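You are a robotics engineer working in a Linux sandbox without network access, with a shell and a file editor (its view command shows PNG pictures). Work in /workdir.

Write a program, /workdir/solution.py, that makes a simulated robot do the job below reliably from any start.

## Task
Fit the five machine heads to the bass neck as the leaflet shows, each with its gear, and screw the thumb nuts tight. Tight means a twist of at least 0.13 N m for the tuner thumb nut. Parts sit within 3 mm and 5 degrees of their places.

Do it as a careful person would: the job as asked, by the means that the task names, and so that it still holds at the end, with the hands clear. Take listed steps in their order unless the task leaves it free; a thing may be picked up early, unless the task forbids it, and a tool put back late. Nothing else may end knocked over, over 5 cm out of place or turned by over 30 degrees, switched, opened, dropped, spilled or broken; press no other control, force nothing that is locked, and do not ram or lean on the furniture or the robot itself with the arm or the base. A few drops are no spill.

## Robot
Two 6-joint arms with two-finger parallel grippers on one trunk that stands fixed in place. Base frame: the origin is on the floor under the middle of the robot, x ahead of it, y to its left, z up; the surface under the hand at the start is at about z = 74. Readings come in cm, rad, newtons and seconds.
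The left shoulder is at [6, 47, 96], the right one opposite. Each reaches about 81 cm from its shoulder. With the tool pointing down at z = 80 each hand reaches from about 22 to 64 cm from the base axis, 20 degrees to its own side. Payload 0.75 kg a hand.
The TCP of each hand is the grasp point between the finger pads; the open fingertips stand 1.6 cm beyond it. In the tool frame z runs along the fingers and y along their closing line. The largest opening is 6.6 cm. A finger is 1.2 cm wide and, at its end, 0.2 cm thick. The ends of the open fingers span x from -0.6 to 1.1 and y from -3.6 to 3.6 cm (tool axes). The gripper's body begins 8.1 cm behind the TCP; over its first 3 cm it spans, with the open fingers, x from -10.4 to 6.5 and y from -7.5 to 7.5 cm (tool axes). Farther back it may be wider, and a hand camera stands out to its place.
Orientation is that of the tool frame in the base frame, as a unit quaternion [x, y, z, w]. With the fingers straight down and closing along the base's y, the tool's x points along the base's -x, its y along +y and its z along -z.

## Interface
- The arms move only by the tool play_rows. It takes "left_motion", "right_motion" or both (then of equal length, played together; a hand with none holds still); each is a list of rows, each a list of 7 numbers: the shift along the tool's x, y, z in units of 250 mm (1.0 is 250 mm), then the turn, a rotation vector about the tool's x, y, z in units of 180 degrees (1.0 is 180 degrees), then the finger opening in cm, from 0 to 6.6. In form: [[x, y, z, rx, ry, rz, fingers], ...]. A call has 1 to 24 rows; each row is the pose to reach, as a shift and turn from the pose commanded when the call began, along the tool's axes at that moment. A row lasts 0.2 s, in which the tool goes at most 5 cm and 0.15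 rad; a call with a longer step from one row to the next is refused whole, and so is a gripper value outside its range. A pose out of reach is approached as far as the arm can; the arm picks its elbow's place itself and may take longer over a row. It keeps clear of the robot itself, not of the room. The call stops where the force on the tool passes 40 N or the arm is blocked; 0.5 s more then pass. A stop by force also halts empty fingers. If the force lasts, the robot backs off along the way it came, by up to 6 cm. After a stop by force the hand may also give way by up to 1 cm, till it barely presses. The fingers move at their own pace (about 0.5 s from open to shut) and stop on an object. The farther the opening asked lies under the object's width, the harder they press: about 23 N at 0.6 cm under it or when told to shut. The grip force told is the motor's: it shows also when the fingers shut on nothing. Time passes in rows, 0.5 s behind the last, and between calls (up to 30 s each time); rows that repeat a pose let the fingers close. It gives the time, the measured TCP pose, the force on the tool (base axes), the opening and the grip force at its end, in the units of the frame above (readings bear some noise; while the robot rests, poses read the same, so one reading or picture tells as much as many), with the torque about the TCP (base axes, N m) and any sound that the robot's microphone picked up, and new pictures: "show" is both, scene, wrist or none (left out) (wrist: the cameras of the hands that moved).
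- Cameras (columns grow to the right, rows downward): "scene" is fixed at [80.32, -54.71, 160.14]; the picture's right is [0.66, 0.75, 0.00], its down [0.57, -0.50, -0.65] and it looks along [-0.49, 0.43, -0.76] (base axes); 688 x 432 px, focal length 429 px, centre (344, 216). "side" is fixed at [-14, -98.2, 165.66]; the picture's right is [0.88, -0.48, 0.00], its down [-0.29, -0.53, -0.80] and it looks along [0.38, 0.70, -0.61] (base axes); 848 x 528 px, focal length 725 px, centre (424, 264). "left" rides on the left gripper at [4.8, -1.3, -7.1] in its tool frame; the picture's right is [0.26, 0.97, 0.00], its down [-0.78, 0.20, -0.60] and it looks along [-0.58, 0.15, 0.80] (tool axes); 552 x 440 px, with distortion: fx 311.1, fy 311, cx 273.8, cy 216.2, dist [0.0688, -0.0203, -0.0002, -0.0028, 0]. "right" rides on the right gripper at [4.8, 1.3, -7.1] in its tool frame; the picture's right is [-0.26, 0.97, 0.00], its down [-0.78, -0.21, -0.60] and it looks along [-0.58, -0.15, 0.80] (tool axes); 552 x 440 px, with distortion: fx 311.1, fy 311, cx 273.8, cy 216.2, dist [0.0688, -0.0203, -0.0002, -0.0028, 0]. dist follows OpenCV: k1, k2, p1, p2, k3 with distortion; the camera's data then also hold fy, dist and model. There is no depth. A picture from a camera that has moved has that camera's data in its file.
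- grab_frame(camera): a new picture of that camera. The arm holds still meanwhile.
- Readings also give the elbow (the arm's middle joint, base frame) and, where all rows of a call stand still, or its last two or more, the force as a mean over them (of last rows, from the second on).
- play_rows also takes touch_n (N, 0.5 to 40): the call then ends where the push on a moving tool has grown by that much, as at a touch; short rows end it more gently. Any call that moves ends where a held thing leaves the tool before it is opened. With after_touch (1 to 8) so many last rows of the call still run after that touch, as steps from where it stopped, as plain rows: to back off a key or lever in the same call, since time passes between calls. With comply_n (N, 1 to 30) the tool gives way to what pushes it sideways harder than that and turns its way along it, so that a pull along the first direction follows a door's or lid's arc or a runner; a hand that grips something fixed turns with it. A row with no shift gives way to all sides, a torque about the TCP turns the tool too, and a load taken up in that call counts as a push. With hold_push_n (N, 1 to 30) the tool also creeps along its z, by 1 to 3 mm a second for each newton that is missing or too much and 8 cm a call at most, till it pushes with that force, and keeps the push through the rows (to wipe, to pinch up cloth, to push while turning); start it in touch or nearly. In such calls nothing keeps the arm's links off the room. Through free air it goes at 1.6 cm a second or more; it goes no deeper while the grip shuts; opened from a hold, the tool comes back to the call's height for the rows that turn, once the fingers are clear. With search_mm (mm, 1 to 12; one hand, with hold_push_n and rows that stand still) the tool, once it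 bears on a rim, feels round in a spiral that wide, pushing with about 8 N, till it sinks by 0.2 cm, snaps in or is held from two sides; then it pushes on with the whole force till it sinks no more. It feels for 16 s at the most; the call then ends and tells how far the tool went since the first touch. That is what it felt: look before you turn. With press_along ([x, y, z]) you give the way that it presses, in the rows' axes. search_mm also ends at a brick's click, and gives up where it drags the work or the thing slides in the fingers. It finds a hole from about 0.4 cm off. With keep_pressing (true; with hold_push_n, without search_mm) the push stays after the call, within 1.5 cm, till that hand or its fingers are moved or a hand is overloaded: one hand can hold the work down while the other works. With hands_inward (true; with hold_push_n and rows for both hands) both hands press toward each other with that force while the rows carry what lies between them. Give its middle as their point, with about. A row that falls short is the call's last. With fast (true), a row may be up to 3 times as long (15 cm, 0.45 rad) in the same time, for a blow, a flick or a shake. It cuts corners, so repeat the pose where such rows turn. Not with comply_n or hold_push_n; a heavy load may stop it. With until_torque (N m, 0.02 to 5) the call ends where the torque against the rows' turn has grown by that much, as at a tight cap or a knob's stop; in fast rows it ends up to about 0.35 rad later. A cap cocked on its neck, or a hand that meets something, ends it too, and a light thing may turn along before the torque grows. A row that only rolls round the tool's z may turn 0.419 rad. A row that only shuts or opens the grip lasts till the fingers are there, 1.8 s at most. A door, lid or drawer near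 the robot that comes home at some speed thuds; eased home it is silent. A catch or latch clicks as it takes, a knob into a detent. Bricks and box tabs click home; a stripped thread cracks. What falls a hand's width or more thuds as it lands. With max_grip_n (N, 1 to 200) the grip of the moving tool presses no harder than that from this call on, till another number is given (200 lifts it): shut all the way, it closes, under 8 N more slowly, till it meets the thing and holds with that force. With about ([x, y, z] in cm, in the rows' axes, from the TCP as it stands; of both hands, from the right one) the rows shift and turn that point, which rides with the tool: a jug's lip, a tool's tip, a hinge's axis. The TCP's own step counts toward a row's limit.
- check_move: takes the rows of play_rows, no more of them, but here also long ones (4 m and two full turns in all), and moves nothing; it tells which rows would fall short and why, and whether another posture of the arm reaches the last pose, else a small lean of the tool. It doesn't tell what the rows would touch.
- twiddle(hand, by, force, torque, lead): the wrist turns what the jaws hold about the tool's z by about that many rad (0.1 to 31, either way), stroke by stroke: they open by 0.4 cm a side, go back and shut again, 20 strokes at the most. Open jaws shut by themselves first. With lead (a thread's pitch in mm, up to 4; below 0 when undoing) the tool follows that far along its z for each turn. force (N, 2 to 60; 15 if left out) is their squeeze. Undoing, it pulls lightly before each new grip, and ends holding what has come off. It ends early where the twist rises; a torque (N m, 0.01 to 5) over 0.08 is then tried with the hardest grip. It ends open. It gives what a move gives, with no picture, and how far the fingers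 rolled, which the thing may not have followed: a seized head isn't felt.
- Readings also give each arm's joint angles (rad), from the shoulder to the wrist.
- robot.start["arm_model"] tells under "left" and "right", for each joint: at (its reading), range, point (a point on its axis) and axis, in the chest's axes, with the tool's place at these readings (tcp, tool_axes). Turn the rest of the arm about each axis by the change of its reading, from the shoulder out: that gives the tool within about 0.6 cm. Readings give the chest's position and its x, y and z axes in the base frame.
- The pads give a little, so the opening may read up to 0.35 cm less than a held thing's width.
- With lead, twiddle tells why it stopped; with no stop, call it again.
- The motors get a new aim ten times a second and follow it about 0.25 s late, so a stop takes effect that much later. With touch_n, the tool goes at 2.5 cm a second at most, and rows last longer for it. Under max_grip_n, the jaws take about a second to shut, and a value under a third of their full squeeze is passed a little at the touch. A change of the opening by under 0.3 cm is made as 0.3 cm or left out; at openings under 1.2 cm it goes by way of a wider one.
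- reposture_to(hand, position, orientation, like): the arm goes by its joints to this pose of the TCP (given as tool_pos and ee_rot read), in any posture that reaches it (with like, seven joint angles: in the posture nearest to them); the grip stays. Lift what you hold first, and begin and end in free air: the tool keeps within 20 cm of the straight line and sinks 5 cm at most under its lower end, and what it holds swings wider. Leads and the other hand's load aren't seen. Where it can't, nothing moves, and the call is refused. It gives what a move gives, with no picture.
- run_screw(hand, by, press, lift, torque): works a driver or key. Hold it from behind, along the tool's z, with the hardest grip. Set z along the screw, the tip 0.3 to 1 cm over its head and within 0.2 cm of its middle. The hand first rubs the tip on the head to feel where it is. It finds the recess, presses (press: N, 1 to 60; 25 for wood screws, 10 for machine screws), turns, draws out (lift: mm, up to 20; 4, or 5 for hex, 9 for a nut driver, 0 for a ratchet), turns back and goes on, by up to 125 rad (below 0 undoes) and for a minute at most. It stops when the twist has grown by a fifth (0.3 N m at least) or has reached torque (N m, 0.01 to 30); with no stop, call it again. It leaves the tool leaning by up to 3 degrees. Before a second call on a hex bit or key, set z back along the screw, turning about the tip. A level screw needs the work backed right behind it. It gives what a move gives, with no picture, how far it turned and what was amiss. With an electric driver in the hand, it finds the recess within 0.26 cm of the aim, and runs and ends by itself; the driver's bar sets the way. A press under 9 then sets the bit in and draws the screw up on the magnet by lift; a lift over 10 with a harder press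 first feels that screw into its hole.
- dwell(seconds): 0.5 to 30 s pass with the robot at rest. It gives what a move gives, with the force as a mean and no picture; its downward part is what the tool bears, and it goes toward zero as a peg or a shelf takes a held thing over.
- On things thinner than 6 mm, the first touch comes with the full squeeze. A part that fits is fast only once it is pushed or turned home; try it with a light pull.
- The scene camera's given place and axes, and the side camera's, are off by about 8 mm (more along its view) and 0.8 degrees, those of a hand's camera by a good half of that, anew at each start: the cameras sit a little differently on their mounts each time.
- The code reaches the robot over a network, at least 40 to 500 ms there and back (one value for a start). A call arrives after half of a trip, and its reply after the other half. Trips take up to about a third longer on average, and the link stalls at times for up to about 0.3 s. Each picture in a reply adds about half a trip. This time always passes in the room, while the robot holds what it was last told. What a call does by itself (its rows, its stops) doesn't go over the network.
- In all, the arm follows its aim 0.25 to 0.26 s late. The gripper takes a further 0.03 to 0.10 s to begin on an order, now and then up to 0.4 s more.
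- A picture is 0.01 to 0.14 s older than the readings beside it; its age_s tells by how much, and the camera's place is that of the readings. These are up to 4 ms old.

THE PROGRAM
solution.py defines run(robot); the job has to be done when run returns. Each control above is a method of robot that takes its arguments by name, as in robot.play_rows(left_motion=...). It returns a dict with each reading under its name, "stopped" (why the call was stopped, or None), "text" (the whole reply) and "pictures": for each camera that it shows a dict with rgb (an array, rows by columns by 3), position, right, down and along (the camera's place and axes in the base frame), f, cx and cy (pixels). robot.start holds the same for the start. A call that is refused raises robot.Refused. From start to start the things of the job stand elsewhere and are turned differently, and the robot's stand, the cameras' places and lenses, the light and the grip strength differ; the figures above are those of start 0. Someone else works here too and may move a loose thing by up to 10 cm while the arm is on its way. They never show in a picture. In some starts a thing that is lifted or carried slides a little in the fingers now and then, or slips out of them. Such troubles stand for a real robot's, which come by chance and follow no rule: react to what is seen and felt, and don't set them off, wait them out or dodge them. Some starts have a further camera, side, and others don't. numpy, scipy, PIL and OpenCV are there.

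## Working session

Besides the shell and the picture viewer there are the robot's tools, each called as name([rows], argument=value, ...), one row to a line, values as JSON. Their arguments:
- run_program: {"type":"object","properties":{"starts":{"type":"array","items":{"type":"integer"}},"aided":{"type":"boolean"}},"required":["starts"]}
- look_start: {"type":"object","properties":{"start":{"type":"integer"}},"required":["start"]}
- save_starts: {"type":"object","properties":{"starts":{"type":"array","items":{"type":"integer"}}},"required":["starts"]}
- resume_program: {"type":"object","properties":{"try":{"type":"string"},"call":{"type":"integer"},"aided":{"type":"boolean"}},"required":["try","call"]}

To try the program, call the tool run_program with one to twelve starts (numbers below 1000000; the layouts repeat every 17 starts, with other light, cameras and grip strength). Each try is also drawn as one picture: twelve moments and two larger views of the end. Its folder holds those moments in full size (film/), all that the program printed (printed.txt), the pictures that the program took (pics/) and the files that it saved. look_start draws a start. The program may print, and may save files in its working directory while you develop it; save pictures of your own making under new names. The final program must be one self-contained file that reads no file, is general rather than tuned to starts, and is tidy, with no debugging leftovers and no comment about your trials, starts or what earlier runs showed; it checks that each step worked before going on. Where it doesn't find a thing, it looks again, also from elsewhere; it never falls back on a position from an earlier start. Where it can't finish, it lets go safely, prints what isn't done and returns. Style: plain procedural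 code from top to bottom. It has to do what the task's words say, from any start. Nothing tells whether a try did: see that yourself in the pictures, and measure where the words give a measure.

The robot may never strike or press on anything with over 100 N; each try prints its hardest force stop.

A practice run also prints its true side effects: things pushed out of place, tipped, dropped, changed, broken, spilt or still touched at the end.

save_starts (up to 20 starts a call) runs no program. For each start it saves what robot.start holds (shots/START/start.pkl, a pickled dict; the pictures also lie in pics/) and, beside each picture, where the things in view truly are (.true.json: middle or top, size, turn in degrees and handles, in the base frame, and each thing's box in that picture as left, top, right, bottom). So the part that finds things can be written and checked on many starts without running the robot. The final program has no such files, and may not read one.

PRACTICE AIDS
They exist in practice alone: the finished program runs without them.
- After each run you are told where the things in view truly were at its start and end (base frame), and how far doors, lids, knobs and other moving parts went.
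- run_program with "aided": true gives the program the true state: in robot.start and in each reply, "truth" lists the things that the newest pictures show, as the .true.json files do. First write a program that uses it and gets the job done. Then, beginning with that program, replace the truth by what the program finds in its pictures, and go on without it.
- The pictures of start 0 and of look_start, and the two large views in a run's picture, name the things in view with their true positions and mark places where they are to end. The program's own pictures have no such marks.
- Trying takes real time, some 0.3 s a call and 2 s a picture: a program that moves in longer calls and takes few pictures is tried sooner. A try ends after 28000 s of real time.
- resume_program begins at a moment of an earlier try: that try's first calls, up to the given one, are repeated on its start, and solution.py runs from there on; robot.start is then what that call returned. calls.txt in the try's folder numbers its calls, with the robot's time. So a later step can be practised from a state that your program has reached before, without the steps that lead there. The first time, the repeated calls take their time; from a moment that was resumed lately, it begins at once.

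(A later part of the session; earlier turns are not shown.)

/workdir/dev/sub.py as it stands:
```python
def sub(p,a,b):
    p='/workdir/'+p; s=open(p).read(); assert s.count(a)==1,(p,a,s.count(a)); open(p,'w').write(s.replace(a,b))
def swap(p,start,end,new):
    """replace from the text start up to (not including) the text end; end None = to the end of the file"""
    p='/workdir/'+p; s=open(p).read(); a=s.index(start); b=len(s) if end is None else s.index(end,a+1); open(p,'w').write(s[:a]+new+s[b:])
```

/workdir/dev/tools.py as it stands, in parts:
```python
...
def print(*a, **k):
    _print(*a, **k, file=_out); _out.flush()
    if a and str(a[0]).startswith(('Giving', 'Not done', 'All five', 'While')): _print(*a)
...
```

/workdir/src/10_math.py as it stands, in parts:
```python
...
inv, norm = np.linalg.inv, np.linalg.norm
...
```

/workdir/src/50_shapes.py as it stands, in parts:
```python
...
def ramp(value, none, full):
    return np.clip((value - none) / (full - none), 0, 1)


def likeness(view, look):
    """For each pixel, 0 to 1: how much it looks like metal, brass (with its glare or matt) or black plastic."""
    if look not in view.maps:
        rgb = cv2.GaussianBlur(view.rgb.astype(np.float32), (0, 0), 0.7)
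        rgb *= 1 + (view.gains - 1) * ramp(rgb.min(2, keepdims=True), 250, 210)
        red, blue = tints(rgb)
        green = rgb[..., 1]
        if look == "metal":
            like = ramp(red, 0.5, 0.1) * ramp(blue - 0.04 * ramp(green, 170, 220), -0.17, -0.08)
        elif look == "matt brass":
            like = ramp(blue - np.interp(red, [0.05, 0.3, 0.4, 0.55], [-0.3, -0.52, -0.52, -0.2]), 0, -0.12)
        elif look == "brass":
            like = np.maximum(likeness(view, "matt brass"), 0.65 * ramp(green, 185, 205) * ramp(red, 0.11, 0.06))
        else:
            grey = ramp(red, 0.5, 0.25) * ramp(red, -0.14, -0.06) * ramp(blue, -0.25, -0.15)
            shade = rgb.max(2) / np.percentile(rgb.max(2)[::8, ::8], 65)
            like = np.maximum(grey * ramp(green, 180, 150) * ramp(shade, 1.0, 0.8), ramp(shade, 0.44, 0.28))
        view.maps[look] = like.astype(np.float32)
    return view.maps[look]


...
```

```bash
cd /workdir && cat src/65_handle.py src/70_screw.py
```

```text
# ---------------------------------------------------------------- picking up and putting down

PINCH = pose(p=TIP - 0.4 * UP)


def held_pose(hand):
    return tool(hand) @ job.arm[hand].hold


def grips(hand, grasp):
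    """Whether the fingers stand as wide as this grasp needs."""
    return -min(0.5, grasp.width / 4) < job.arm[hand].width - grasp.width < 0.15


def note_hold(hand, T):
    """The fingers have shut on a part at T, which has centred it between them."""
    arm = job.arm[hand]
    meant = inv(arm.grasp.T)
    arm.hold = shifted(meant, (inv(tool(hand)) @ T - meant)[:3, 3] * [1, 0, 1])
    arm.first = arm.hold  # DEV


def check_hold(hand):
    """Look at the part in the fingers and note how it sits there. Gives the picture.

    A machine head mirrors the wood, so only a very clear fit counts as long as it seems to sit as before.
    """
    arm, view = job.arm[hand], snap(hand)
    shape, sights = arm.part.shape, in_hand([view])
    fits = [fit(shape, sights, arm.hold, shape.slide, (4, 3, 2), PINCH)]
    steady = fits[0][1] > 0.47 and gap(fits[0][0], arm.hold)[1] < 0.17
    for swings in (np.linspace(-1, 1, 9), np.linspace(1.25, 2 * np.pi - 1.25, 16)):
        if shape is HEAD and max(share for _, share in fits) < 0.7:
            swung = [turned(arm.hold, [0, a, 0], PINCH[:3, 3]) for a in swings]
            fits += [fit(shape, sights, T, shape.slide, (10, 8, 6, 4, 3, 2), PINCH) for T in swung]
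    hold, share = max(fits, key=lambda found: found[1] * cover(sights, shape, found[0])[0])
    n = len(outline(view, sights[0][1] @ hold, shape)[0])
    if n > (50 if shape is HEAD else 100) and share > (0.77 if shape is HEAD and steady else 0.5):
        arm.hold = hold
    arm.part.T = held_pose(hand)
    keep(view, 'hold', held=arm.hold, shape=shape.look, first=arm.first); print('   hold n %d share %.2f like %.2f w %.2f' % (n, share, cover(sights, shape, arm.hold)[0], arm.width), (inv(arm.first) @ hold)[:3, 3].round(2), np.degrees(turn_of(inv(arm.first) @ hold)).round(1))  # DEV
    if not grips(hand, arm.grasp) or shape is HEAD and share <= 0.5 and not steady:
        raise Trouble("the %s has slipped in the fingers" % shape.name)
    return view


def actual_grasp(hand):
    arm = job.arm[hand]
    return SimpleNamespace(**{**vars(arm.grasp), "T": inv(arm.hold)})


def check_reach(hand, place):
    """Make sure that the part, as it now sits in the fingers, can still be brought to its place."""
    arm, grasp = job.arm[hand], actual_grasp(hand)
    solids = eased(obstacles(), 0.15)
    crooked = gap(grasp.T, arm.grasp.T)[1] > 0.1
    if slack(joints_for(hand, np.array([place, shifted(place, arm.part.shape.rise * UP)]) @ grasp.T)).min() < -0.03 or \
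            crooked and np.isinf(grasp_costs(hand, [grasp], shifted(place, 0.2 * UP)[None], solids, 1)[0, 0]):
        raise Trouble("the %s sits too crooked in the fingers" % arm.part.shape.name)


def pick(part, step):
    """Close in on the part, with a last look on the way, take it and lift it."""
    hand, grasp, shape, arm = step.hand, step.grasp, part.shape, job.arm[step.hand]
    part.T = step.start
    job.failed.append((hand, part.T @ grasp.T))
    park(OTHER[hand])
    travel(hand, backed(part.T @ grasp.T, 3), grasp.opening)
    for back in (2.0, 1.2):
        view = snap(hand)
        T, quality = refit(part, [view], shape.shift)
        keep(view, 'last', H=T, shape=shape.look); print('   last look q %.2f' % quality, (T - part.T)[:3, 3].round(2), np.degrees(gap(T, part.T)[1]).round(1))  # DEV
        if quality < 0.4 or gap(T, part.T)[0] > 0.7:
            raise Trouble("the %s no longer lies where it was seen" % shape.name)
        part.T = T
        move(hand, backed(part.T @ grasp.T, back), 0.5)
    move(hand, backed(part.T @ grasp.T, 0.5), 0.3)
    settle(hand, part.T @ grasp.T, 0.15)
    tell(hand, 'at part', part.T @ grasp.T)  # DEV
    set_fingers(hand, 0)
    tell(hand, 'shut', part.T @ grasp.T)  # DEV
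    if not grips(hand, grasp):
        raise Trouble("the fingers missed the %s" % shape.name)
    arm.part, arm.grasp = part, grasp
    note_hold(hand, part.T)
    try:
        move(hand, shifted(tool(hand), shape.lift * UP), 0.5)
    except Trouble:
        let_go(hand)
        raise
    if shape.lift < shape.rise:
        move(hand, backed(tool(hand), 2.5), 0.5)
    check_hold(hand)
    job.failed.pop()


def let_go(hand):
    """Open the fingers and draw them back."""
    arm = job.arm[hand]
    arm.part.T, arm.part = held_pose(hand), None
    set_fingers(hand, arm.grasp.opening)
    move(hand, backed(tool(hand), 3), 0.6)


def lower(hand, place, height, learn=0.6, step=0.3):
    """Bring the held part to a height over a place. Gives the height that it got to."""
    move(hand, shifted(place, height * UP) @ inv(job.arm[hand].hold), step, learn)
    tell(hand, 'lower %.2f got %s' % (height, (held_pose(hand) - place)[:3, 3].round(2)))  # DEV
    return held_pose(hand)[2, 3] - place[2, 3]


def lift(hand, place, height):
    """Raise the held part straight up until it is about this high over a place."""
    for extra in (0, 0.3, 0.6):
        short = height - (held_pose(hand) - place)[2, 3]
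        if short > 0.25:
            move(hand, shifted(tool(hand), (short + extra) * UP), 0.3, 0)
            tell(hand, 'lift %.2f got %s' % (height, (held_pose(hand) - place)[:3, 3].round(2)))  # DEV


def hover(hand, place, height):
    """Bring the held part well over a place and ease it down to the height."""
    for above in (0.2, 0.1, 0.0):
        lower(hand, place, height + above)
        if norm((held_pose(hand) - place)[:3, 3] - (height + above) * UP) < 0.1:
            break


def carry(hand, place, height):
    """Take the held part to a height over its place, and look how it sits in the fingers there."""
    check_reach(hand, place)
    travel(hand, shifted(place, height * UP) @ inv(job.arm[hand].hold))
    check_hold(hand)
    check_reach(hand, place)


def put_down(hand, place):
    """Lay the held part on the mat."""
    carry(hand, place, 3)
    lower(hand, place, 0.8, step=0.6)
    lower(hand, place, 0.0, 0)
    let_go(hand)


# ---------------------------------------------------------------- fitting the parts

# The step by which each part is lowered to feel for its hole or stud, and at how many spots it is tried.
HEAD.probe, GEAR.probe, NUT.probe = 0.3, 0.4, 0.5
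HEAD.attempts, GEAR.attempts, NUT.attempts = 12, 14, 14
SPOTS = corners(np.arange(-15, 16) * 0.03, np.arange(-15, 16) * 0.03, [0])
STUD_SPREAD = [0.12, 0.12, 0.04, 0.002, 0.002, 0.02]   # how far a fitted head may seem to be from where it was seen


def fitted(shape, seat):
    return next((part for part in job.parts if part.shape is shape and part.seat == seat), None)


def touch_down(hand, place, rim, top):
    """Lower the held part from over the top by short steps, until it is well past the rim or stands on something."""
    step = job.arm[hand].part.shape.probe
    hover(hand, place, top + 0.2)
    height = lower(hand, place, top + 0.1 - step, 0)
    for _ in range(6):
        if height < rim - 0.33:
            break
        before, height = height, lower(hand, place, max(height - step, rim - 0.25 - step), 0)
        if before - height < 0.04:
            break
    return height


def comes_off(hand, seat):
    """Lift the held part off what it stands on. A nut that has taken its thread brings the head along and goes back."""
    part, low = job.arm[hand].part, held_pose(hand)
    lift(hand, low, 0.85)
    if part.shape is not NUT:
        return True
    head, view, part.T = fitted(HEAD, seat), snap(hand), held_pose(hand)
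    risen = shifted(head.T, (part.T - low)[2, 3] * UP)
    down, up = (refit(head, [view], STUD_SPREAD, start=T)[1] for T in (head.T, risen))
    keep(view, 'hangs', H=risen); print('   hangs? down %.2f up %.2f by %.2f' % (down, up, (risen - head.T)[2, 3]))  # DEV
    if up < max(down + 0.1, 0.45):
        return True
    lower(hand, low, 0.3)
    lower(hand, low, -0.15, 0)
    return False


def feel_in(hand, place, seat, rim, depth):
    """Try the held part wherever its hole or stud is likeliest to be, until it sinks this deep below the rim."""
    shape, misses, top = job.arm[hand].part.shape, [], rim
    for attempt in range(shape.attempts):
        if shape is HEAD:
            find_neck(check_hold(hand))
            place = shifted(SEATS[seat], job.neck)
            check_reach(hand, shifted(place, 0.4 * UP))
        chance = np.exp(-0.5 * (norm(SPOTS, axis=1) / 0.16) ** 2)
        for miss in misses:
            chance *= 1 - 0.9 * np.exp(-0.5 * (norm((place[:3, 3] + SPOTS - miss)[:, :2], axis=1) / 0.08) ** 2)
        there = shifted(place, SPOTS[ndimage.gaussian_filter(chance.reshape(31, 31), 3).argmax()])
        height = touch_down(hand, there, rim, top)
        misses.append(held_pose(hand)[:3, 3])
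        if height < rim - depth or not comes_off(hand, seat):
            print('IN', shape.name, 'after', attempt, (held_pose(hand) - place)[:3, 3].round(2))  # DEV
            return there
        top = np.clip(height, rim, rim + 0.3)
    raise Trouble("the %s doesn't go in" % shape.name)


def find_neck(view):
    """Note how far the neck has shifted in its rests, from the holes that this picture shows past the parts."""
    C, arm, shifts = camera(view), job.arm[view.hand], []
    covered = hidden(view).copy()
    for part in job.parts:
        if part.seat is not None or part is arm.part:
            covered |= silhouette(view, inv(C) @ part.T, part.shape)
    covered, spots = cv2.dilate(covered, np.ones((7, 7), np.uint8)), dark_spots(view)[:, :2]
    for k, hole in enumerate(HOLES[:10]):
        pixel = project(view, apply(inv(C), hole + job.neck))
        if in_frame(view, pixel, 10) and not covered[int(pixel[1]), int(pixel[0])]:
            pixel = min([pixel, *spots], key=lambda spot: norm(spot - pixel) or 12)
            for _ in range(2):
                pixel = None if pixel is None else hole_middle(view, C, k, pixel)
            if pixel is not None:
                shifts.append(on_level(view, C, pixel, NECK_TOP)[0] - hole)
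    print('   holes', np.round(shifts, 2).tolist())  # DEV
    job.neck = np.median(shifts, 0) if shifts else job.neck


def insert_head(hand, place, seat):
    """Put the post through its hole and the pin into the small one; lower the head as far as the fingers can go."""
    release = place[2, 3] - NECK_TOP
    carry(hand, place, HEAD.rise + 0.2 - release)
    lower(hand, place, 3.8 - release)
    place = feel_in(hand, place, seat, 3.1, 0.33)
    for height in (1.7, 0.9):
        lower(hand, place, height, 0.3)
    floor = max(-apply(inv(job.arm[hand].hold), gripper_points(job.arm[hand].width))[:, 2].min(), 0)
    for yaw in (0, 0.05, -0.05, 0.1, -0.1, 0):
        if lower(hand, place @ pose(rot_z(yaw)), floor - 0.2 - 3 * abs(yaw), 0, 0.15) < floor + 0.22:
            break
    let_go(hand)


def find_stud(view, seat):
    """The foot of a machine head's stud, as this picture has it."""
    head = fitted(HEAD, seat)
    T, quality = refit(head, [view], STUD_SPREAD)
    keep(view, 'stud', H=T); print('   stud q %.2f' % quality, (T - head.T)[:3, 3].round(2))  # DEV
    return (T if quality > 0.45 else head.T)[:3, 3]


def over_stud(hand, place, seat):
    """Bring the held gear or nut over a stud. Gives its place by where the picture shows that machine head."""
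    rise = job.arm[hand].part.shape.rise
    carry(hand, place, rise)
    lower(hand, place, rise - 0.2)
    return shifted(place, find_stud(check_hold(hand), seat) - fitted(HEAD, seat).T[:3, 3])


def insert_gear(hand, place, seat):
    """Thread the gear onto the stud and let it slide down. If the fingers feel it still up on the shoulder, do it again."""
    arm = job.arm[hand]
    for _ in range(4):
        there = feel_in(hand, over_stud(hand, place, seat), seat, 0.5, 0.28)
        set_fingers(hand, arm.grasp.opening)
        settle(hand, shifted(there, 0.08 * UP) @ arm.grasp.T, 0.15)
        set_fingers(hand, arm.grasp.width - 0.8)
        tell(hand, 'feel gear', there @ arm.grasp.T)  # DEV
        if not grips(hand, arm.grasp):
            return let_go(hand)
        set_fingers(hand, 0)
        note_hold(hand, shifted(there, -0.18 * UP))
        lift(hand, place, GEAR.rise)
    raise Trouble("the gear doesn't slide down the stud")




# ---------------------------------------------------------------- screwing a thumb nut

FLAT = np.pi / 4      # a nut has eight flats and settles between the fingers on a pair of them
RUN = 42              # flats by which a nut surely runs free from the tip of the stud
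GRIP_LEVEL = 1.05     # the fingers work as on a nut this far over the headstock
PRESS = 0.15          # and aim this much lower while they turn it


def swing(hand, midway, grasp, angle, height=0.0, opening=None, learn=0.0):
    """Turn the hand about the upright axis of a nut, to an angle from midway."""
    now = turn_of(inv(midway) @ tool(hand) @ inv(grasp.T))[2]
    angles = np.linspace(now, angle, int(abs(angle - now) / 0.135) + 2)[1:]
    poses = np.array([shifted(midway, height * UP) @ pose(rot_z(a)) for a in angles]) @ grasp.T
    follow(hand, joints_for(hand, poses), opening, learn)


def stroke(hand, midway, grasp, half, steps, grip=True):
    """Go back with open fingers, grip the nut and turn it on by steps. Gives the twist and the opening after each."""
    arm, felt = job.arm[hand], []
    swing(hand, midway, grasp, half, 0, grasp.opening, 0.5)
    for angle in np.linspace(half, -half, steps + 1)[1:]:
        swing(hand, midway, grasp, angle, -PRESS * grip, 0 if grip else None)
        felt.append((arm.moment[2], arm.width))
        aside = (tool(hand) @ inv(grasp.T) - midway)[:3, 3]
        print('   stroke %d %s a %.2f Mz %.2f w %.2f g %.0f F %s at %s %s' % (job.robot.n, 'grip' if grip else 'idle', angle, arm.moment[2], arm.width, job.reply[hand + '_grip_force'], arm.force, aside.round(2), said()[:200] if 'heard' in said() or 'crack' in said() else ''))  # DEV
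        if arm.width < 1.2:
            raise Trouble("the thumb nut isn't between the fingers")
        if norm(aside[:2]) > 0.4 or grip and aside[2] > 0.2:
            break
    return np.array(felt).T


def insert_nut(hand, place, seat):
    """Set the nut on the tip of the stud, turn it back until its thread can take, and give it a first turn."""
    arm, grasp, nut = job.arm[hand], job.arm[hand].grasp, job.arm[hand].part
    half = strokes([(hand, grasp)], place, obstacles())[2][0]
    place = over_stud(hand, place, seat)
    beside = shifted(place, 0.55 * tool(hand)[:3, 1] * [1, 1, 0])
    rim = touch_down(hand, beside, 0.14, 0.14)
    if comes_off(hand, seat):
        feel_in(hand, place, seat, rim, 0.085)
    midway, as_held = pose(place[:3, :3], held_pose(hand)[:3, 3]), actual_grasp(hand)
    nut.T, nut.flats, nut.firm, arm.part = held_pose(hand), round(2 * half / FLAT), 0, None
    swing(hand, midway, as_held, half, -PRESS)
    swing(hand, midway, as_held, -half, -PRESS - 0.05)
    tell(hand, 'first turn, half %.2f rim %.2f' % (half, rim))  # DEV
    midway[2, 3] = NECK_TOP + GRIP_LEVEL + 0.2
    while nut.flats < 8:
        stroke(hand, midway, grasp, half, 1)
        nut.flats += round(2 * half / FLAT)
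    set_fingers(hand, grasp.opening)
    move(hand, backed(tool(hand), 3), 0.6)


def tighten(nut, seat):
    """Run a nut down its stud, then go on by short strokes until the hardest grip slips over its corners. Gives the hand."""
    choices, place = all_choices(NUT), pose(p=[*fitted(HEAD, seat).T[:2, 3], NECK_TOP + GRIP_LEVEL])
    costs, middles, halves = strokes(choices, shifted(place, 0.2 * UP), obstacles(nut))
    k = np.argmin(costs + [0.5 * nut.worked.count(choice) for choice in range(len(costs))])
    if np.isinf(costs[k]):
        raise Trouble("no hand can turn the thumb nut")
    (hand, grasp), midway, half = choices[k], shifted(middles[k], -0.2 * UP), halves[k]
    print('TIGHTEN', job.robot.n, 't%.0f' % job.reply['clock'], seat, hand, 'lean', np.degrees(np.arcsin(grasp.T[2, 0])).round(), 'half %.2f cost %.2f' % (half, costs[k]))  # DEV
    nut.worked.append(k)
    park(OTHER[hand])
    travel(hand, backed(midway @ grasp.T, 3), grasp.opening)
    move(hand, backed(midway @ grasp.T, 2.2), 0.5)
    midway[:2, 3] = find_stud(snap(hand), seat)[:2]
    for back in (1.2, 0.5, 0.0):
        move(hand, backed(midway @ grasp.T, back), 0.4)
    idle = stroke(hand, midway, grasp, half, 1, False)[0, 0]
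    while nut.flats < RUN:
        nut.flats += round(2 * half / FLAT) if stroke(hand, midway, grasp, half, 1)[0, 0] < idle + 0.17 else RUN
    half = min(half, 5 * NOTCH)
    idle = np.median(stroke(hand, midway, grasp, half, 3, False)[0])
    for _ in range(120):
        twists, widths = stroke(hand, midway, grasp, half, 3)
        slipped = twists.max() > idle + 0.1 and (np.ptp(widths) > 0.04 or len(widths) < 3)
        nut.firm = nut.firm + 1 if slipped else max(nut.firm - 1, 0)
        print('   firm', nut.firm)  # DEV
        if nut.firm >= 3:
            break
    set_fingers(hand, grasp.opening)
    move(hand, backed(tool(hand), 3), 0.6)
    if nut.firm < 3:
        raise Trouble("the thumb nut doesn't get tight")
    return hand
```

```bash
cd /workdir && cat src/80_job.py; cat dev/tools.py; cat dev/lib.py
```

```text
# ---------------------------------------------------------------- the job

# Height over the headstock at which each part ends, and at which the fingers bring it.
HEAD.level, HEAD.release, HEAD.insert = 0.0, 0.0, insert_head
GEAR.level, GEAR.release, GEAR.insert = 0.17, 1.0, insert_gear
NUT.level, NUT.release, NUT.insert = 0.87, 1.36, insert_nut


def seat_pose(shape, seat, height):
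    base = shifted(SEATS[seat], job.neck) if shape is HEAD else pose(p=[*fitted(HEAD, seat).T[:2, 3], NECK_TOP])
    return shifted(base, height * UP)


def sits(part, seat, height):
    """Whether a part is on this seat, and at most this much higher than it is to end."""
    goal = seat_pose(part.shape, seat, part.shape.level)
    off = middle_of(part) - apply(goal, part.shape.middle)
    square = gap(part.T, goal)[1] < 0.12 if part.shape is HEAD else abs(part.T[2, 2]) > 0.95
    return square and norm(off[:2]) < 0.45 and -0.4 < off[2] < height


def take_as_fitted(part, seat):
    goal = seat_pose(part.shape, seat, part.shape.level)
    yaw = turn_of(inv(goal) @ part.T)[2]
    part.T = pose(goal[:3, :3] @ rot_z(yaw), [*part.T[:2, 3], goal[2, 3]]) if part.shape is HEAD else goal
    part.seat = seat


def check_seat(part, seat, hand, height):
    """Look from two sides, or more if that leaves a doubt, whether a part is on its seat, at most this much too high."""
    shape, goal, views = part.shape, seat_pose(part.shape, seat, part.shape.level), []
    tilt = 0.05 if shape is HEAD else 0.02
    for _ in range(3):
        views = look(hand, apply(goal, shape.middle), 16 if shape is HEAD else 13, 2, earlier=views)
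        T, quality = refit(part, views, [0.3, 0.3, 0.5, tilt, tilt, tilt], (10, 8, 6, 4, 3, 2), shifted(goal, 0.25 * UP))
        [keep(v, 'seat', H=T, shape=shape.look) for v in views[-2:]]; print('SEAT', shape.name, seat, (T - goal)[:3, 3].round(2), np.degrees(turn_of(inv(goal) @ T)).round(1), 'q %.2f' % quality)  # DEV
        if quality > 0.45 and (shape is not GEAR or shows_brass(views, goal)):
            part.T = T
            if sits(part, seat, height):
                return True
    return False


def shows_brass(views, T):
    """Whether any picture shows brass without glare where a gear would be at this pose."""
    pixels = [likeness(view, "matt brass")[silhouette(view, M @ T, GEAR) > hidden(view)] for view, M in on_board(views)]
    return any(like.sum() > 0.12 * len(like) for like in pixels)


def lay_aside(hand):
    """Put the held part down on the mat: as it can rest there if the hand can manage that, or else as it hangs."""
    arm, part = job.arm[hand], job.arm[hand].part
    try:
        lift(hand, pose(p=NECK_TOP * UP), part.shape.release + part.shape.rise)
    except Trouble:
        withdraw(hand)
    bearing = np.arctan2(*(arm.read[:3, 3] - shoulder(hand))[1::-1])
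    hanging = [axes_for(lean, bearing, bearing + roll) @ arm.hold[:3, :3] for lean in (0.1, 0.45) for roll in (-1, 0, 1)]
    for rests, height in [(part.shape.rests, 0.2), (hanging, 0.2), (hanging, 1.5)]:
        places = shifted(resting_places(part, rests), height * UP)
        costs, poses = easiest(part.shape, [(hand, actual_grasp(hand))], places, obstacles(), 3)
        if np.isfinite(costs).any():
            break
    else:
        raise Trouble("there is no place to lay the %s down" % part.shape.name)
    travel(hand, shifted(poses[costs.argmin(), 0], 3 * UP) @ inv(arm.hold))
    try:
        lower(hand, poses[costs.argmin(), 0], 0.0, 0, 0.4)
    finally:
        let_go(hand)


def free_hands():
    """After a mishap: lay down what a hand still holds, look for what it has lost, and draw the hands back."""
    for hand, arm in job.arm.items():
        if arm.part and arm.opening == 0 and set_fingers(hand, 0) > arm.part.shape.thinnest:
            lay_aside(hand)
        lost, arm.part = arm.part, None
        below = np.array([*apply(tool(hand), TIP)[:2], MAT_TOP + 2])
        forget([lost])
        if room(tool(hand)[None], gripper_points(arm.width), obstacles())[0] < 1:
            set_fingers(hand, min(max(arm.opening, arm.width + 1), WIDE))
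            withdraw(hand)
        if lost:
            list_parts(look(hand, below, 25, 3), lost.shape, below[:2] - 13, below[:2] + 13)


def recover(trouble):
    print("Trying again:", trouble)
    for _ in range(5):
        try:
            return free_hands()
        except Trouble as further:
            print("And then:", further)
    raise Trouble("the hands can't be freed")


def reach_cost(part, solids):
    return pick_costs(part, all_choices(part.shape), solids)[0].min()


def paddle_poses(nut, way):
    """Poses of a machine head in which its paddle hangs behind the nut, with its face toward it."""
    facing = [np.stack([-UP, np.cross(z, -UP), z], 1) for z in (way, -way)]
    middles = [middle_of(nut) - 1.6 * way + 1.45 * UP + aside * np.cross(way, UP) for aside in (-0.35, 0.35)]
    return [pose(R, middle - R @ PADDLE) for middle in middles for face in facing for R in face @ SPINS[np.r_[-6:7:2], :3, :3]]


def plan_shove(nut, later):
    """The machine head, the grasp, the head's pose and the shift that best push a nut to where a hand can take it."""
    choices, heads, best = all_choices(HEAD), loose(HEAD), (np.inf, None, None, None)
    picks = [pick_costs(head, choices, obstacles(head))[0] + 3 * (1 - head.quality) for head in heads]
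    solids, body = obstacles(nut), skin(HEAD.solids, 0.7)
    for way, length in ((way, length) for way in circle(1, 16) for length in (5, 8, 11)):
        shifts = np.linspace(0, length, length + 1)[:, None] * way
        if distance(solids[len(BENCH):], middle_of(nut) + shifts[2:]).min() < 1.3:
            continue
        there = reach_cost(SimpleNamespace(shape=NUT, T=shifted(nut.T, shifts[-1])), solids + later) + 0.05 * length
        starts = [T for T in paddle_poses(nut, way) if there < best[0] and
                  distance(solids[len(BENCH):], apply(T, body) + np.vstack([shifts, UP, 2 * UP, 3 * UP])[:, None]).min() > 0.4]
        if starts and heads:
            costs = np.max([easiest(HEAD, choices, shifted(np.array(starts), by), solids, 3)[0] for by in shifts[[0, length // 2, -1]]], 0)
            total = there + costs + np.array(picks)[:, None]
            head, start, k = np.unravel_index(total.argmin(), total.shape)
            if total.min() < best[0]:
                best = total.min(), heads[head], SimpleNamespace(hand=choices[k][0], grasp=choices[k][1], end=starts[start]), shifts[-1]
    if np.isinf(best[0]):
        raise Trouble("the thumb nut can't be pushed anywhere")
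    print('SHOVE', job.robot.n, best[0], best[2].hand, best[2].grasp.name, middle_of(best[1]).round(1), best[2].end[:3, 3].round(1), best[3].round(1))  # DEV
    return best[1:]


def shove(nut, later):
    """Push a nut that no hand can get at over the mat, with the paddle of a machine head."""
    head, step, shift = plan_shove(nut, later)
    inspect(head)
    step.start = head.T
    if np.isinf(pick_costs(head, [(step.hand, step.grasp)], obstacles(head))[0][0]):
        raise Trouble("the machine head lies otherwise than it seemed")
    pick(head, step)
    carry(step.hand, step.end, 3)
    for share, height in (0, 1), (0, 0), (0.5, 0), (1, 0), (0.9, 3):
        lower(step.hand, shifted(step.end, share * shift), height)
        keep(snap(step.hand), 'shove', held=job.arm[step.hand].hold, shape='metal')  # DEV
    nut.T = shifted(nut.T, shift - 0.55 * unit(shift))
    lay_aside(step.hand)


def set_aside(part):
    """Move a part to a free place on the mat."""
    step = plan(part, None)
    part.seat = None
    pick(part, step)
    put_down(step.hand, step.end)


def free_parts(shape):
    """Move the gears or nuts that are out of reach, and those that the fitted machine heads would put out of reach."""
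    later = [solid for seat in SEATS for solid in placed(seat, HEAD.solids)]
    for attempt in range(6):
        if attempt % 2 == 0 and len(loose(shape)) < missing(shape):
            survey([shape])
        for part in loose(shape):
            now, then = reach_cost(part, FURNITURE), reach_cost(part, FURNITURE + later)
            if then >= max(now + 0.3, 1.2) and middle_of(part)[2] < NECK_TOP:
                print('CLEAR?', middle_of(part).round(1), now, then)  # DEV
                try:
                    inspect(part)
                    if shape is NUT and np.isinf(reach_cost(part, FURNITURE)):
                        shove(part, later)
                    else:
                        set_aside(part)
                    inspect(part)
                except Trouble as trouble:
                    recover(trouble)


def in_the_way(part):
    """The seats without a nut whose machine heads must come off to take a gear or nut from the mat, or to push a nut with."""
    if part.shape is HEAD or middle_of(part)[2] > NECK_TOP - 1 or reach_cost(part, obstacles(part)) < 2:
        return []
    heads = {seat: fitted(HEAD, seat) for seat in range(len(SEATS))}
    apart = {seat: norm(apply(head.T, PADDLE) - middle_of(part)) for seat, head in heads.items() if not fitted(NUT, seat)}
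    bare = sorted(apart, key=apart.get)
    costs = [reach_cost(part, FURNITURE + solids_of([heads[seat] for seat in heads if seat not in bare[:count]])) for count in range(4)]
    for count in (1, 2, 3):
        if costs[count] < min(costs[0] - 0.3, 2 + count):
            return bare[:count]
    return bare[:1] + [seat for seat in bare[1:2] if apart[seat] < 8] if part.shape is NUT and np.isinf(costs[0]) else []


def uncover(part, seats):
    """Take the gears and machine heads off these seats and move the part to where a hand can take it."""
    job.undone += 1
    for other in [fitted(shape, seat) for shape in (GEAR, HEAD) for seat in seats if fitted(shape, seat)]:
        print('UNCOVER', job.robot.n, other.shape.name, other.seat)  # DEV
        set_aside(other)
        inspect(other)
    free_parts(part.shape)


def bring(part, seat):
    """Take a loose part to a seat, by way of the mat if it needs another grasp."""
    shape = part.shape
    for _ in range(5):
        inspect(part)
        for free in range(len(SEATS)):
            if not fitted(shape, free) and sits(part, free, 0.25 if shape is not NUT else 0.75):
                return take_as_fitted(part, free)
        seats = in_the_way(part) if job.undone < 3 else []
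        if seats:
            return uncover(part, seats)
        step = plan(part, seat_pose(shape, seat, shape.release))
        print('PLAN', job.robot.n, 't%.0f' % job.reply['clock'], shape.name, seat, step.hand, step.grasp.name, np.degrees(np.arcsin(step.grasp.T[2, 0] if step.grasp.name != 'post' else 0)).round(), step.start[:3, 3].round(1), 'tilt', np.degrees(np.arccos(step.start[2, 2].clip(-1, 1))).round(), step.end[:3, 3].round(1), step.cost.round(2), 'q %.2f' % part.quality)  # DEV
        pick(part, step)
        if step.last:
            shape.insert(step.hand, step.end, seat)
            if not check_seat(part, seat, step.hand, 0.25 if shape is HEAD else 0.75):
                raise Trouble("the %s doesn't sit right" % shape.name)
            return take_as_fitted(part, seat)
        put_down(step.hand, step.end)


def urgency(part, seat):
    """Near parts come first and those that gave trouble last, but one that is in the way on the seat before all."""
    return -1 if norm(middle_of(part) - SEATS[seat][:3, 3]) < 3 else norm(middle_of(part) - HEADSTOCK) + 15 * part.tries


def fit_part(shape, seat, attempt):
    """Try to get a part onto a seat. A lost nut is looked for early, while the machine heads can still come off."""
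    if all(part.tries > 2 for part in loose(shape)) or shape is NUT and attempt < 3 and len(loose(NUT)) < missing(NUT):
        survey([shape])
    if loose(shape):
        part = min(loose(shape), key=lambda p: urgency(p, seat))
        part.tries += 1
        bring(part, seat)


def finish_nut(seat):
    """Screw the nut on a seat tight. If that fails, see whether it is still on its stud."""
    nut = fitted(NUT, seat)
    try:
        if check_seat(nut, seat, tighten(nut, seat), 0.28):
            take_as_fitted(nut, seat)
            return job.tight.add(seat)
    except Trouble as trouble:
        recover(trouble)
    if not check_seat(nut, seat, nearer_hand(middle_of(nut)), 0.75):
        nut.seat = None


def to_do():
    """The steps that remain, in the leaflet's order, each as a shape and a seat."""
    return [(shape, seat) for shape in (HEAD, GEAR, NUT) for seat in range(len(SEATS))
            if (seat not in job.tight if shape is NUT else not fitted(shape, seat))]


def begin(robot):
    job.robot, job.random = robot, np.random.default_rng(0)
    job.parts, job.failed, job.tight, job.neck = [], [], set(), np.zeros(3)
    job.surveys = job.undone = 0
    job.arm = {hand: SimpleNamespace(calibration=np.r_[np.zeros(12), 46.0, -14.0, np.zeros(4)], views=[], casts=[np.zeros(3)],
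                                     opening=WIDE, way=np.zeros(6), bias=np.zeros(6), part=None, hold=None,
                                     information=np.diag(CALIBRATION_SPREAD ** -2.0)) for hand in SIDE}
    note(robot.start)
    for arm in job.arm.values():
        arm.aim = arm.read


def get_ready():
    """Calibrate both arms on the board and list the parts."""
    for hand in 2 * list(SIDE):
        if not job.arm[hand].views:
            park(OTHER[hand])
            if find_board(hand):
                calibrate_arm(hand)
    if not all(arm.views for arm in job.arm.values()):
        raise Trouble("the cameras don't find the headstock")
    survey([HEAD, GEAR, NUT])
    for a in job.arm.values(): a.views = a.views[:1]  # DEV
    [print(p.shape.name, middle_of(p).round(1), round(p.quality, 2)) for p in job.parts]  # DEV


def assemble():
    attempts = Counter()
    while to_do():
        shape, seat = to_do()[0]
        checkpoint('%s%d_%d' % (shape.look, seat, attempts[shape.name, seat]))  # DEV
        attempts[shape.name, seat] += 1
        if attempts[shape.name, seat] > 24:
            raise Trouble("the %s for hole %d can't be fitted" % (shape.name, seat + 1))
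        try:
            if fitted(shape, seat):
                finish_nut(seat)
            else:
                fit_part(shape, seat, attempts[shape.name, seat])
        except Trouble as trouble:
            recover(trouble)


def run(robot):
    begin(robot)
    try:
        get_ready()
        checkpoint('over')  # DEV
        free_parts(NUT)
        assemble()
    except (Trouble, robot.Refused) as trouble:
        print("Giving up:", trouble)
    for step in (free_hands, lambda: park("left"), lambda: park("right")):
        try:
            step()
        except (Trouble, robot.Refused) as trouble:
            print("While clearing the hands:", trouble)
    for seat in range(len(SEATS)):
        lacking = [shape.name for shape in (HEAD, GEAR, NUT) if not fitted(shape, seat)]
        if seat not in job.tight:
            print("Not done at hole %d: %s" % (seat + 1, "no " + ", ".join(lacking) if lacking else "the thumb nut isn't tight"))
    if not to_do():
        print("All five machine heads are on, each with its gear and a tight thumb nut.")
# ---- development helpers
import pickle as _pk, time as _time, os as _os
np.set_printoptions(suppress=True, precision=3, linewidth=200)
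class Counted:
    def __init__(self, robot, n=0):
        self.r, self.n, self.start, self.Refused = robot, n, robot.start, robot.Refused
    def __getattr__(self, name):
        f = getattr(self.r, name)
        def g(**kw):
            self.n += 1
            r = f(**kw)
            if r.get('stopped') or 'out of reach' in r['text']:
                print('  !', self.n, name, ' | '.join(l for l in r['text'].split('\n') if not any(l.startswith(p) for p in ('clock','left_','right_','chest')))[:300])
            return r
        return g
LOG = []
def keep(view, tag='', **kw):
    small = SimpleNamespace(**{**vars(view), 'maps': {}, 'rgb': cv2.imencode('.jpg', view.rgb, [1, 95, cv2.IMWRITE_JPEG_SAMPLING_FACTOR, cv2.IMWRITE_JPEG_SAMPLING_FACTOR_444])[1]})
    LOG.append(dict(tag=tag, view=small, parts=[(p.shape.look, p.T, p.seat) for p in job.parts], C=camera(view), n=job.robot.n, tools={h: tool(h) for h in SIDE}, q={h: job.arm[h].q for h in SIDE},
                    widths={h: job.arm[h].width for h in SIDE}, **kw))
    return view
def _strip():
    for a in job.arm.values():
        for v in a.views: v.maps = {}
    for e in LOG:
        if 'view' in e: e['view'].maps = {}
_out = open('out.txt', 'w')
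_print = print
def print(*a, **k):
    _print(*a, **k, file=_out); _out.flush()
    if a and str(a[0]).startswith(('Giving', 'Not done', 'All five', 'While')): _print(*a)
class _P(_pk.Pickler):
    def persistent_id(s, o):
        for sh in (HEAD, GEAR, NUT):
            if o is sh: return sh.look
class _U(_pk.Unpickler):
    def persistent_load(s, i): return dict(metal=HEAD, brass=GEAR, black=NUT)[i]
def save():
    _strip()
    arms = {h: SimpleNamespace(**{**vars(a), 'part': None}) for h, a in job.arm.items()}
    _pk.dump(dict(log=LOG, arm=arms), open('log.pkl', 'wb'))
def checkpoint(name):
    _strip()
    d = {k: v for k, v in vars(job).items() if k not in ('robot', 'reply')}
    with open('cp_%s.pkl' % name, 'wb') as f: _P(f).dump(dict(job=d, n=job.robot.n))
    print('checkpoint', name, 'call', job.robot.n, 'clock', job.reply['clock'])
def restore(robot, path):
    d = _U(open(path, 'rb')).load()
    vars(job).update(d['job'])
    job.robot = Counted(robot, d['n'])
    for p in job.parts: p.shape = dict(metal=HEAD, brass=GEAR, black=NUT)[p.shape.look]
    note(robot.start)
    for p in job.parts: vars(p).setdefault('flats', 0); vars(p).setdefault('firm', 0); vars(p).setdefault('worked', [])
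    vars(job).setdefault('undone', 0)
    if not hasattr(job, 'neck'): job.neck, job.tight = np.zeros(3), set()
def guarded(f):
    import traceback
    def run(robot):
        try: f(robot)
        except Exception as e:
            print(traceback.format_exc()); _print('FAILED', repr(e))
        finally: save()
    return run
def tell(hand, tag='', goal=None):
    a = job.arm[hand]; T = tool(hand)
    s = '' if goal is None else ' miss %s %s' % ((T[:3, 3] - goal[:3, 3]).round(2), np.degrees(turn_of(T[:3, :3] @ goal[:3, :3].T)).round(1))
    print('%d t%.0f %s %s at %s F %s M %s w %.2f g %.0f%s %s' % (job.robot.n, job.reply['clock'], hand[0], tag, T[:3, 3].round(2), a.force, a.moment, a.width, job.reply[hand + '_grip_force'], s, job.reply['stopped'] or ''))
def said():
    t=job.reply['text']; return ' | '.join(l for l in t.split('\n') if not any(l.startswith(p) for p in ('clock','left_','right_','chest','left joints','right joints')))
LOG=[]
import sys,glob,pickle,time; sys.path.insert(0,'/workdir/dev')
for _f in sorted(glob.glob('/workdir/src/*.py')): exec(compile(open(_f).read(),_f,'exec'))
if 'begin' not in globals(): exec(open('/workdir/dev/init.py').read())
from sheet import sheet
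from plot import plot
np.set_printoptions(suppress=True,precision=3,linewidth=200)
exec(open('/workdir/dev/rect.py').read())
exec(open('/workdir/dev/mock.py').read())
import json
def truth(st):
    """things in the board frame, from the saved start of the same layout"""
    T={}
    for f in glob.glob('/workdir/shots/%d/pics/*.true.json'%(st%17)):
        for t in json.load(open(f))['things']: T[(t['name'],tuple(t['centre']))]=t
    B=[(43.1,-17.5),(43.1,-12.5),(48.1,-17.5),(48.1,-22.5),(48.1,-7.5),(38.1,-12.5),(48.1,-17.5),(53.1,-12.5),(48.1,-17.5),(48.1,-12.5),(48.1,-7.5),(48.1,-17.5),(58.1,-17.5),(43.1,-2.5),(48.1,-12.5),(48.1,-17.5),(43.1,-7.5)][st%17]
    out={'machine head':[],'tuner gear':[],'tuner thumb nut':[]}
    for (n,c),t in T.items():
        if n in out: out[n].append((np.array(c)-[*B,0],t['tilt'],t['yaw']))
    return dict(metal=out['machine head'],brass=out['tuner gear'],black=out['tuner thumb nut']),B

def load(run):
    d=pickle.load(open(sorted(glob.glob('/workdir/runs/%s*/log.pkl'%run),key=len)[0],'rb')); job.arm=d['arm']; job.parts=[]
    for e in d['log']:
        if 'view' in e and e['view'].rgb.ndim<3: e['view'].rgb=cv2.imdecode(e['view'].rgb,1)
    return d['log']
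SH={'metal':HEAD,'brass':GEAR,'black':NUT}
class _U(pickle.Unpickler):
    def persistent_load(s, i): return SH[i]
def load_cp(path):
    vars(job).update(_U(open(glob.glob('/workdir/runs/'+path)[0],'rb')).load()['job'])
def pic_views(run,lo=1,hi=9999):
    out=[]
    for f in sorted(glob.glob('/workdir/runs/%s/pics/*.json'%run)):
        b=f.split('/')[-1][:-5]
        if 'true' in b: continue
        n,h=b.split('_')[:2]
        if h not in SIDE or not lo<=int(n)<=hi: continue
        j=json.load(open(f)); j=j.get('camera',j)
        C=pose(Rotation.from_matrix(np.stack([j[k] for k in ('right','down','along')],1)).as_matrix(),j['position'])
        q=inverse(h,C@inv(MOUNT[h])); rgb=cv2.imread(f[:-5]+'.png')[...,::-1].copy()
        out.append(SimpleNamespace(n=int(n),hand=h,q=q,width=6.6,K=np.array([[j['f'],0,j['cx']],[0,j['fy'],j['cy']],[0,0,1]]),dist=np.array(j['dist'],float),rgb=rgb,maps={},gains=np.ones(3,np.float32),other=(np.array([0.,0,1.5,0,1.5,0]),6.6)))
    return out
def survey_views(run):
    d=_U(open("/workdir/runs/%s/cp_over.pkl"%run,"rb")).load(); vars(job).update(d["job"])
    V=[e['view'] for e in load(run) if e['tag']=='survey'][:12]; vars(job).update(d["job"])
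    if V: return V
    return survey_views_old(run)
def survey_views_old(run,count=12,upto=None):
    """the last pictures before the first checkpoint, with that checkpoint loaded"""
    d=_U(open('/workdir/runs/%s/cp_over.pkl'%run,'rb')).load(); vars(job).update(d['job'])
    V=pic_views(run,1,140); k=[i for i in range(1,len(V)) if V[i].hand=='left' and V[i-1].hand=='right'][0]
    nr=sum(nearer_hand(np.array([x,y,76.3]))=='right' for x,y in [(-10, 4), (-10, -12), (-10, -28), (10, -28), (10, -12), (10, 4),(10, 21), (-10, 20)])
    V=V[k-nr:k-nr+12]
    for v in V:
        v.gains=np.exp(-np.median(job.arm[v.hand].casts[-15:],0)).astype(np.float32)
        s=SIDE[OTHER[v.hand]]; v.other=(inverse(OTHER[v.hand],pose(rot_z(s*0.3)@DOWN,[27,-s*42,100])),6.6)
    return V
def marked(v,t,sc=0.7):
    im=v.rgb.copy()
    for k,col in (('metal',(0,255,255)),('brass',(255,0,255)),('black',(0,255,0))):
        for p,_,_ in t[k]:
            l=apply(inv(camera(v)),p)
            if l[2]>3: cv2.circle(im,tuple(project(v,l).astype(int).tolist()),22,col,1)
    return cv2.resize(im,None,fx=sc,fy=sc,interpolation=cv2.INTER_AREA)
```

```bash
cd /workdir && cp -r src old/src9 && cat dev/par.sh dev/t_seat.py dev/t_survey.py dev/t_inspect.py dev/t_hold.py; ls runs | tail -20; ls runs/052*
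```

```text
#!/bin/bash
# usage: par.sh script arg prefix
export OMP_NUM_THREADS=1 OPENBLAS_NUM_THREADS=1
R=($(ls /workdir/runs | grep "^$3")); n=${#R[@]}; h=$(( (n+1)/2 ))
python3 /workdir/dev/$1 $2 ${R[@]:0:$h} > /tmp/a.txt 2>&1 &
python3 /workdir/dev/$1 $2 ${R[@]:$h} > /tmp/b.txt 2>&1; wait; cat /tmp/a.txt /tmp/b.txt
exec(open('/workdir/dev/lib.py').read())
for run in sys.argv[2:]:
    st=int(run.split('start')[1])
    d=pickle.load(open('/workdir/runs/%s/log.pkl'%run,'rb')); job.arm=d['arm']; G={}
    for e in d['log']:
        if e['tag']=='seat' and e['shape'] in sys.argv[1].split(','): G.setdefault(e['n'],[]).append(e)
    for n,es in G.items():
        sh=SH[es[0]['shape']]; V=[e['view'] for e in es]; H=es[0]['H']
        for v in V: v.rgb=cv2.imdecode(v.rgb,1)
        job.parts=[SimpleNamespace(shape=SH[a],T=T,seat=s) for a,T,s in es[0]['parts']]
        me=min((p for p in job.parts if p.shape is sh),key=lambda p:norm(p.T[:3,3]-H[:3,3]))
        seat=min(range(5),key=lambda k:norm(SEATS[k][:2,3]-H[:2,3])); job.neck=np.zeros(3)
        goal=seat_pose(sh,seat,sh.level); tilt=0.05 if sh is HEAD else 0.02
        T,q=refit(me,V,[0.3,0.3,0.5,tilt,tilt,tilt],(10,8,6,4,3,2),shifted(goal,0.25*UP))
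        G0=pose(p=[*(T if sh is HEAD else goal)[:2,3],NECK_TOP+0.17])
        fr=[likeness(v,'matt brass')[silhouette(v,M@G0,GEAR)>hidden(v)].mean() for v,M in on_board(V)]
        print(st,n,sh.look,seat,(T-goal)[:3,3].round(2),'q %.2f'%q,'matt',np.round(fr,2),flush=True)
exec(open('/workdir/dev/lib.py').read())
shapes=[SH[k] for k in sys.argv[1].split(',')]
for run in sys.argv[2:]:
    st=int(run.split('start')[1])
    V=survey_views(run); t,B=truth(st); job.parts=[]; t0=time.time(); s=''
    for sh in shapes:
        list_parts(V,sh,(-23,-53),(21,72))
        P=loose(sh); r=3.0 if sh is HEAD else 0.8
        for p,_,_ in t[sh.look]:
            near=[x for x in P if norm(middle_of(x)-p)<r]
            s+=' %.2f'%near[0].quality if near else ' MISS%s'%p.round(0)[:2]
        for x in P:
            if all(norm(middle_of(x)-p)>=r for p,_,_ in t[sh.look]): s+=' FALSE%s%.2f'%(middle_of(x).round(0),x.quality)
        s+=' |'
    print(st,s,'%.0fs'%(time.time()-t0),flush=True)
exec(open('/workdir/dev/lib.py').read())
for run in sys.argv[2:]:
    st=int(run.split('start')[1]); t,B=truth(st)
    d=pickle.load(open('/workdir/runs/%s/log.pkl'%run,'rb')); job.arm=d['arm']; G={}
    for e in d['log']:
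        if e['tag']=='inspect' and e['shape'] in sys.argv[1].split(',') and 'H' in e: G.setdefault(e['n'],[]).append(e)
    for n,es in list(G.items())[:14]:
        sh=SH[es[0]['shape']]; V=[e['view'] for e in es]
        for v in V: v.rgb=cv2.imdecode(v.rgb,1)
        job.parts=[SimpleNamespace(shape=SH[a],T=T,seat=s) for a,T,s in es[0]['parts']]
        me=min((p for p in job.parts if p.shape is sh),key=lambda p:norm(middle_of(p)-apply(es[0]['H'],sh.middle)))
        T,q=locate(V,sh,middle_of(me),[me.T])
        if T is None: print(st,n,'none'); continue
        m=apply(T,sh.middle); p=min((p for p,_,_ in t[sh.look]),key=lambda p:norm(p-m)); T=right_way_up(V,sh,T)
        print(st,n,sh.look,m.round(1),'off',(m-p).round(2) if norm(m-p)<3 else '-','tilt %.0f'%np.degrees(np.arccos(T[2,2].clip(-1,1))),'q %.2f'%q,'vs old %.2f %.0f'%(norm(m-apply(es[0]['H'],sh.middle)),np.degrees(np.arccos(abs(T[:3,2]@es[0]['H'][:3,2]).clip(0,1)))),'' if plausible(me,T) else 'IMPLAUSIBLE',flush=True)
exec(open('/workdir/dev/lib.py').read())
L=load(sys.argv[1]); ns=[int(a) for a in sys.argv[2].split(',')]; ims=[];lab=[]
for e in L:
    if e['tag']=='hold' and e['n'] in ns:
        v=e['view']; c=project(v,apply(inv(mount(v.hand))@e['first'],[0,0,-1.2])).astype(int); s=5; r=62
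        im=cv2.resize(v.rgb[c[1]-r:c[1]+r,c[0]-r:c[0]+r],None,fx=s,fy=s,interpolation=cv2.INTER_CUBIC)
        for T,col in ((e['first'],(255,0,255)),(e['held'],(0,255,0))):
            for p in outline(v,inv(mount(v.hand))@T,HEAD,3)[1]: cv2.circle(im,tuple(((p-c+r+0.5)*s-0.5).astype(int).tolist()),1,col,-1)
        ims.append(im); lab.append(str(e['n']))
sheet(ims,'v/a.png',3,labels=lab)
046_start2
047_start15
048_start12
048_start29
049_start29
049_start46
050_start17
050_start18
050_start19
050_start20
050_start21
050_start24
050_start25
050_start30
050_start31
050_start32
050_start33
050_start63
051_start17
052_start17
calls.txt
cp_black0_0.pkl
cp_black0_1.pkl
cp_black0_2.pkl
film
film.png
log.pkl
out.txt
pics
printed.txt
solution.py
```

```bash
cd /workdir && (time (dev/par.sh t_seat.py black 050_ > /tmp/seat_old.txt)) 2>&1 | grep real; 
python3 - <<'E'
import sys; sys.path.insert(0,'/workdir/dev')
from sub import *
sub('/workdir/src/50_shapes.py','ramp(shade, 1.0, 0.8), ramp(shade, 0.44, 0.28))','ramp(shade, 1.0, 0.8), np.interp(shade, [0.12, 0.26, 0.44], [1, 0.5, 0]))')
E
dev/par.sh t_seat.py black 050_ > /tmp/seat_new.txt
python3 - <<'E'
import re,numpy as np
def rd(f):
    d={}
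    for l in open(f):
        m=re.match(r'(\d+) (\d+) black (\d) \[(.*?)\] q ([\d.]+)',l)
        if m: d[m[1],m[2]]=(np.array(m[4].split(),float),float(m[5]))
    return d
a,b=rd('/tmp/seat_old.txt'),rd('/tmp/seat_new.txt')
q=np.array([(a[k][1],b[k][1],np.linalg.norm(a[k][0]-b[k][0])) for k in a])
print(len(q),np.percentile(q,[0,5,25,50,100],axis=0).round(2))
for k in a:
    if b[k][1]<0.6 or np.linalg.norm(a[k][0]-b[k][0])>0.05: print(k,a[k],b[k])
E
```

```text
real	0m16.403s
123 [[0.49 0.49 0.  ]
 [0.62 0.62 0.  ]
 [0.72 0.72 0.  ]
 [0.79 0.79 0.  ]
 [0.89 0.89 0.  ]]
('31', '653') (array([-0.11,  0.13,  0.61]), 0.58) (array([-0.11,  0.13,  0.61]), 0.58)
('33', '705') (array([-0.12,  0.11,  0.26]), 0.58) (array([-0.12,  0.11,  0.26]), 0.58)
('33', '1152') (array([ 0.05, -0.26,  0.34]), 0.49) (array([ 0.05, -0.26,  0.34]), 0.49)Traceback (most recent call last):
  File "<stdin>", line 3, in <module>
  File "/workdir/dev/sub.py", line 2, in sub
    p='/workdir/'+p; s=open(p).read(); assert s.count(a)==1,(p,a,s.count(a)); open(p,'w').write(s.replace(a,b))
                       ~~~~^^^
FileNotFoundError: [Errno 2] No such file or directory: '/workdir//workdir/src/50_shapes.py'
```

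```bash
cd /workdir && (time (dev/par.sh t_survey.py black 050_ > /tmp/surv_old.txt)) 2>&1 | grep real; 
python3 - <<'E'
import sys; sys.path.insert(0,'/workdir/dev')
from sub import *
sub('src/50_shapes.py','ramp(shade, 1.0, 0.8), ramp(shade, 0.44, 0.28))','ramp(shade, 1.0, 0.8), np.interp(shade, [0.12, 0.26, 0.44], [1, 0.5, 0]))')
E
dev/par.sh t_seat.py black 050_ > /tmp/seat_new.txt
cat > /tmp/cmp.py <<'E'
import re,numpy as np
def rd(f):
    d={}
    for l in open(f):
        m=re.match(r'(\d+) (\d+) black (\d) \[(.*?)\] q ([\d.]+)',l)
        if m: d[m[1],m[2]]=(np.array(m[4].split(),float),float(m[5]))
    return d
a,b=rd('/tmp/seat_old.txt'),rd('/tmp/seat_new.txt')
q=np.array([(a[k][1],b[k][1],np.linalg.norm(a[k][0]-b[k][0])) for k in a])
print(len(q),np.percentile(q,[0,5,25,50,100],axis=0).round(2))
for k in a:
    if b[k][1]<0.6 or np.linalg.norm(a[k][0]-b[k][0])>0.05: print(k,a[k],b[k])
E
python3 /tmp/cmp.py; cat /tmp/surv_old.txt
```

```text
real	2m0.518s
123 [[0.49 0.54 0.  ]
 [0.62 0.63 0.  ]
 [0.72 0.7  0.  ]
 [0.79 0.73 0.01]
 [0.89 0.83 0.29]]
('18', '934') (array([-0.1 , -0.  ,  0.09]), 0.7) (array([-0.12,  0.04,  0.14]), 0.7)
('21', '566') (array([-0.15,  0.05,  0.44]), 0.74) (array([-0.18,  0.1 ,  0.49]), 0.73)
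('24', '743') (array([-0.11,  0.22,  0.61]), 0.61) (array([-0.13,  0.18,  0.55]), 0.61)
('30', '739') (array([ 0.21, -0.  ,  0.13]), 0.67) (array([0.29, 0.1 , 0.39]), 0.67)
('30', '788') (array([-0.01,  0.23,  0.66]), 0.64) (array([-0.02,  0.3 ,  0.73]), 0.64)
('31', '653') (array([-0.11,  0.13,  0.61]), 0.58) (array([-0.12,  0.16,  0.65]), 0.64)
('33', '705') (array([-0.12,  0.11,  0.26]), 0.58) (array([-0.12,  0.08,  0.21]), 0.62)
('33', '759') (array([-0.1 ,  0.22,  0.63]), 0.64) (array([-0.09,  0.04,  0.43]), 0.7)
('33', '1152') (array([ 0.05, -0.26,  0.34]), 0.49) (array([ 0.05, -0.25,  0.34]), 0.54)
17  0.81 0.82 0.75 0.73 0.72 | 21s
18  0.76 0.71 0.77 0.79 0.78 | 18s
19  0.73 0.83 0.81 0.77 0.81 | 20s
20  0.77 0.86 0.76 0.78 0.82 | 18s
21  0.79 0.85 0.69 0.75 0.76 | 16s
24  0.79 0.80 0.70 0.81 0.78 | 19s
25  0.84 0.78 0.82 0.71 0.84 | 15s
30  0.77 0.73 0.79 0.75 0.79 | 18s
31  0.83 0.87 0.80 0.76 0.70 | 16s
32  0.81 0.78 0.81 0.73 0.79 | 19s
33  0.77 0.73 0.72 0.71 0.75 | 21s
63  0.75 0.69 0.73 0.82 0.73 | 17s
```

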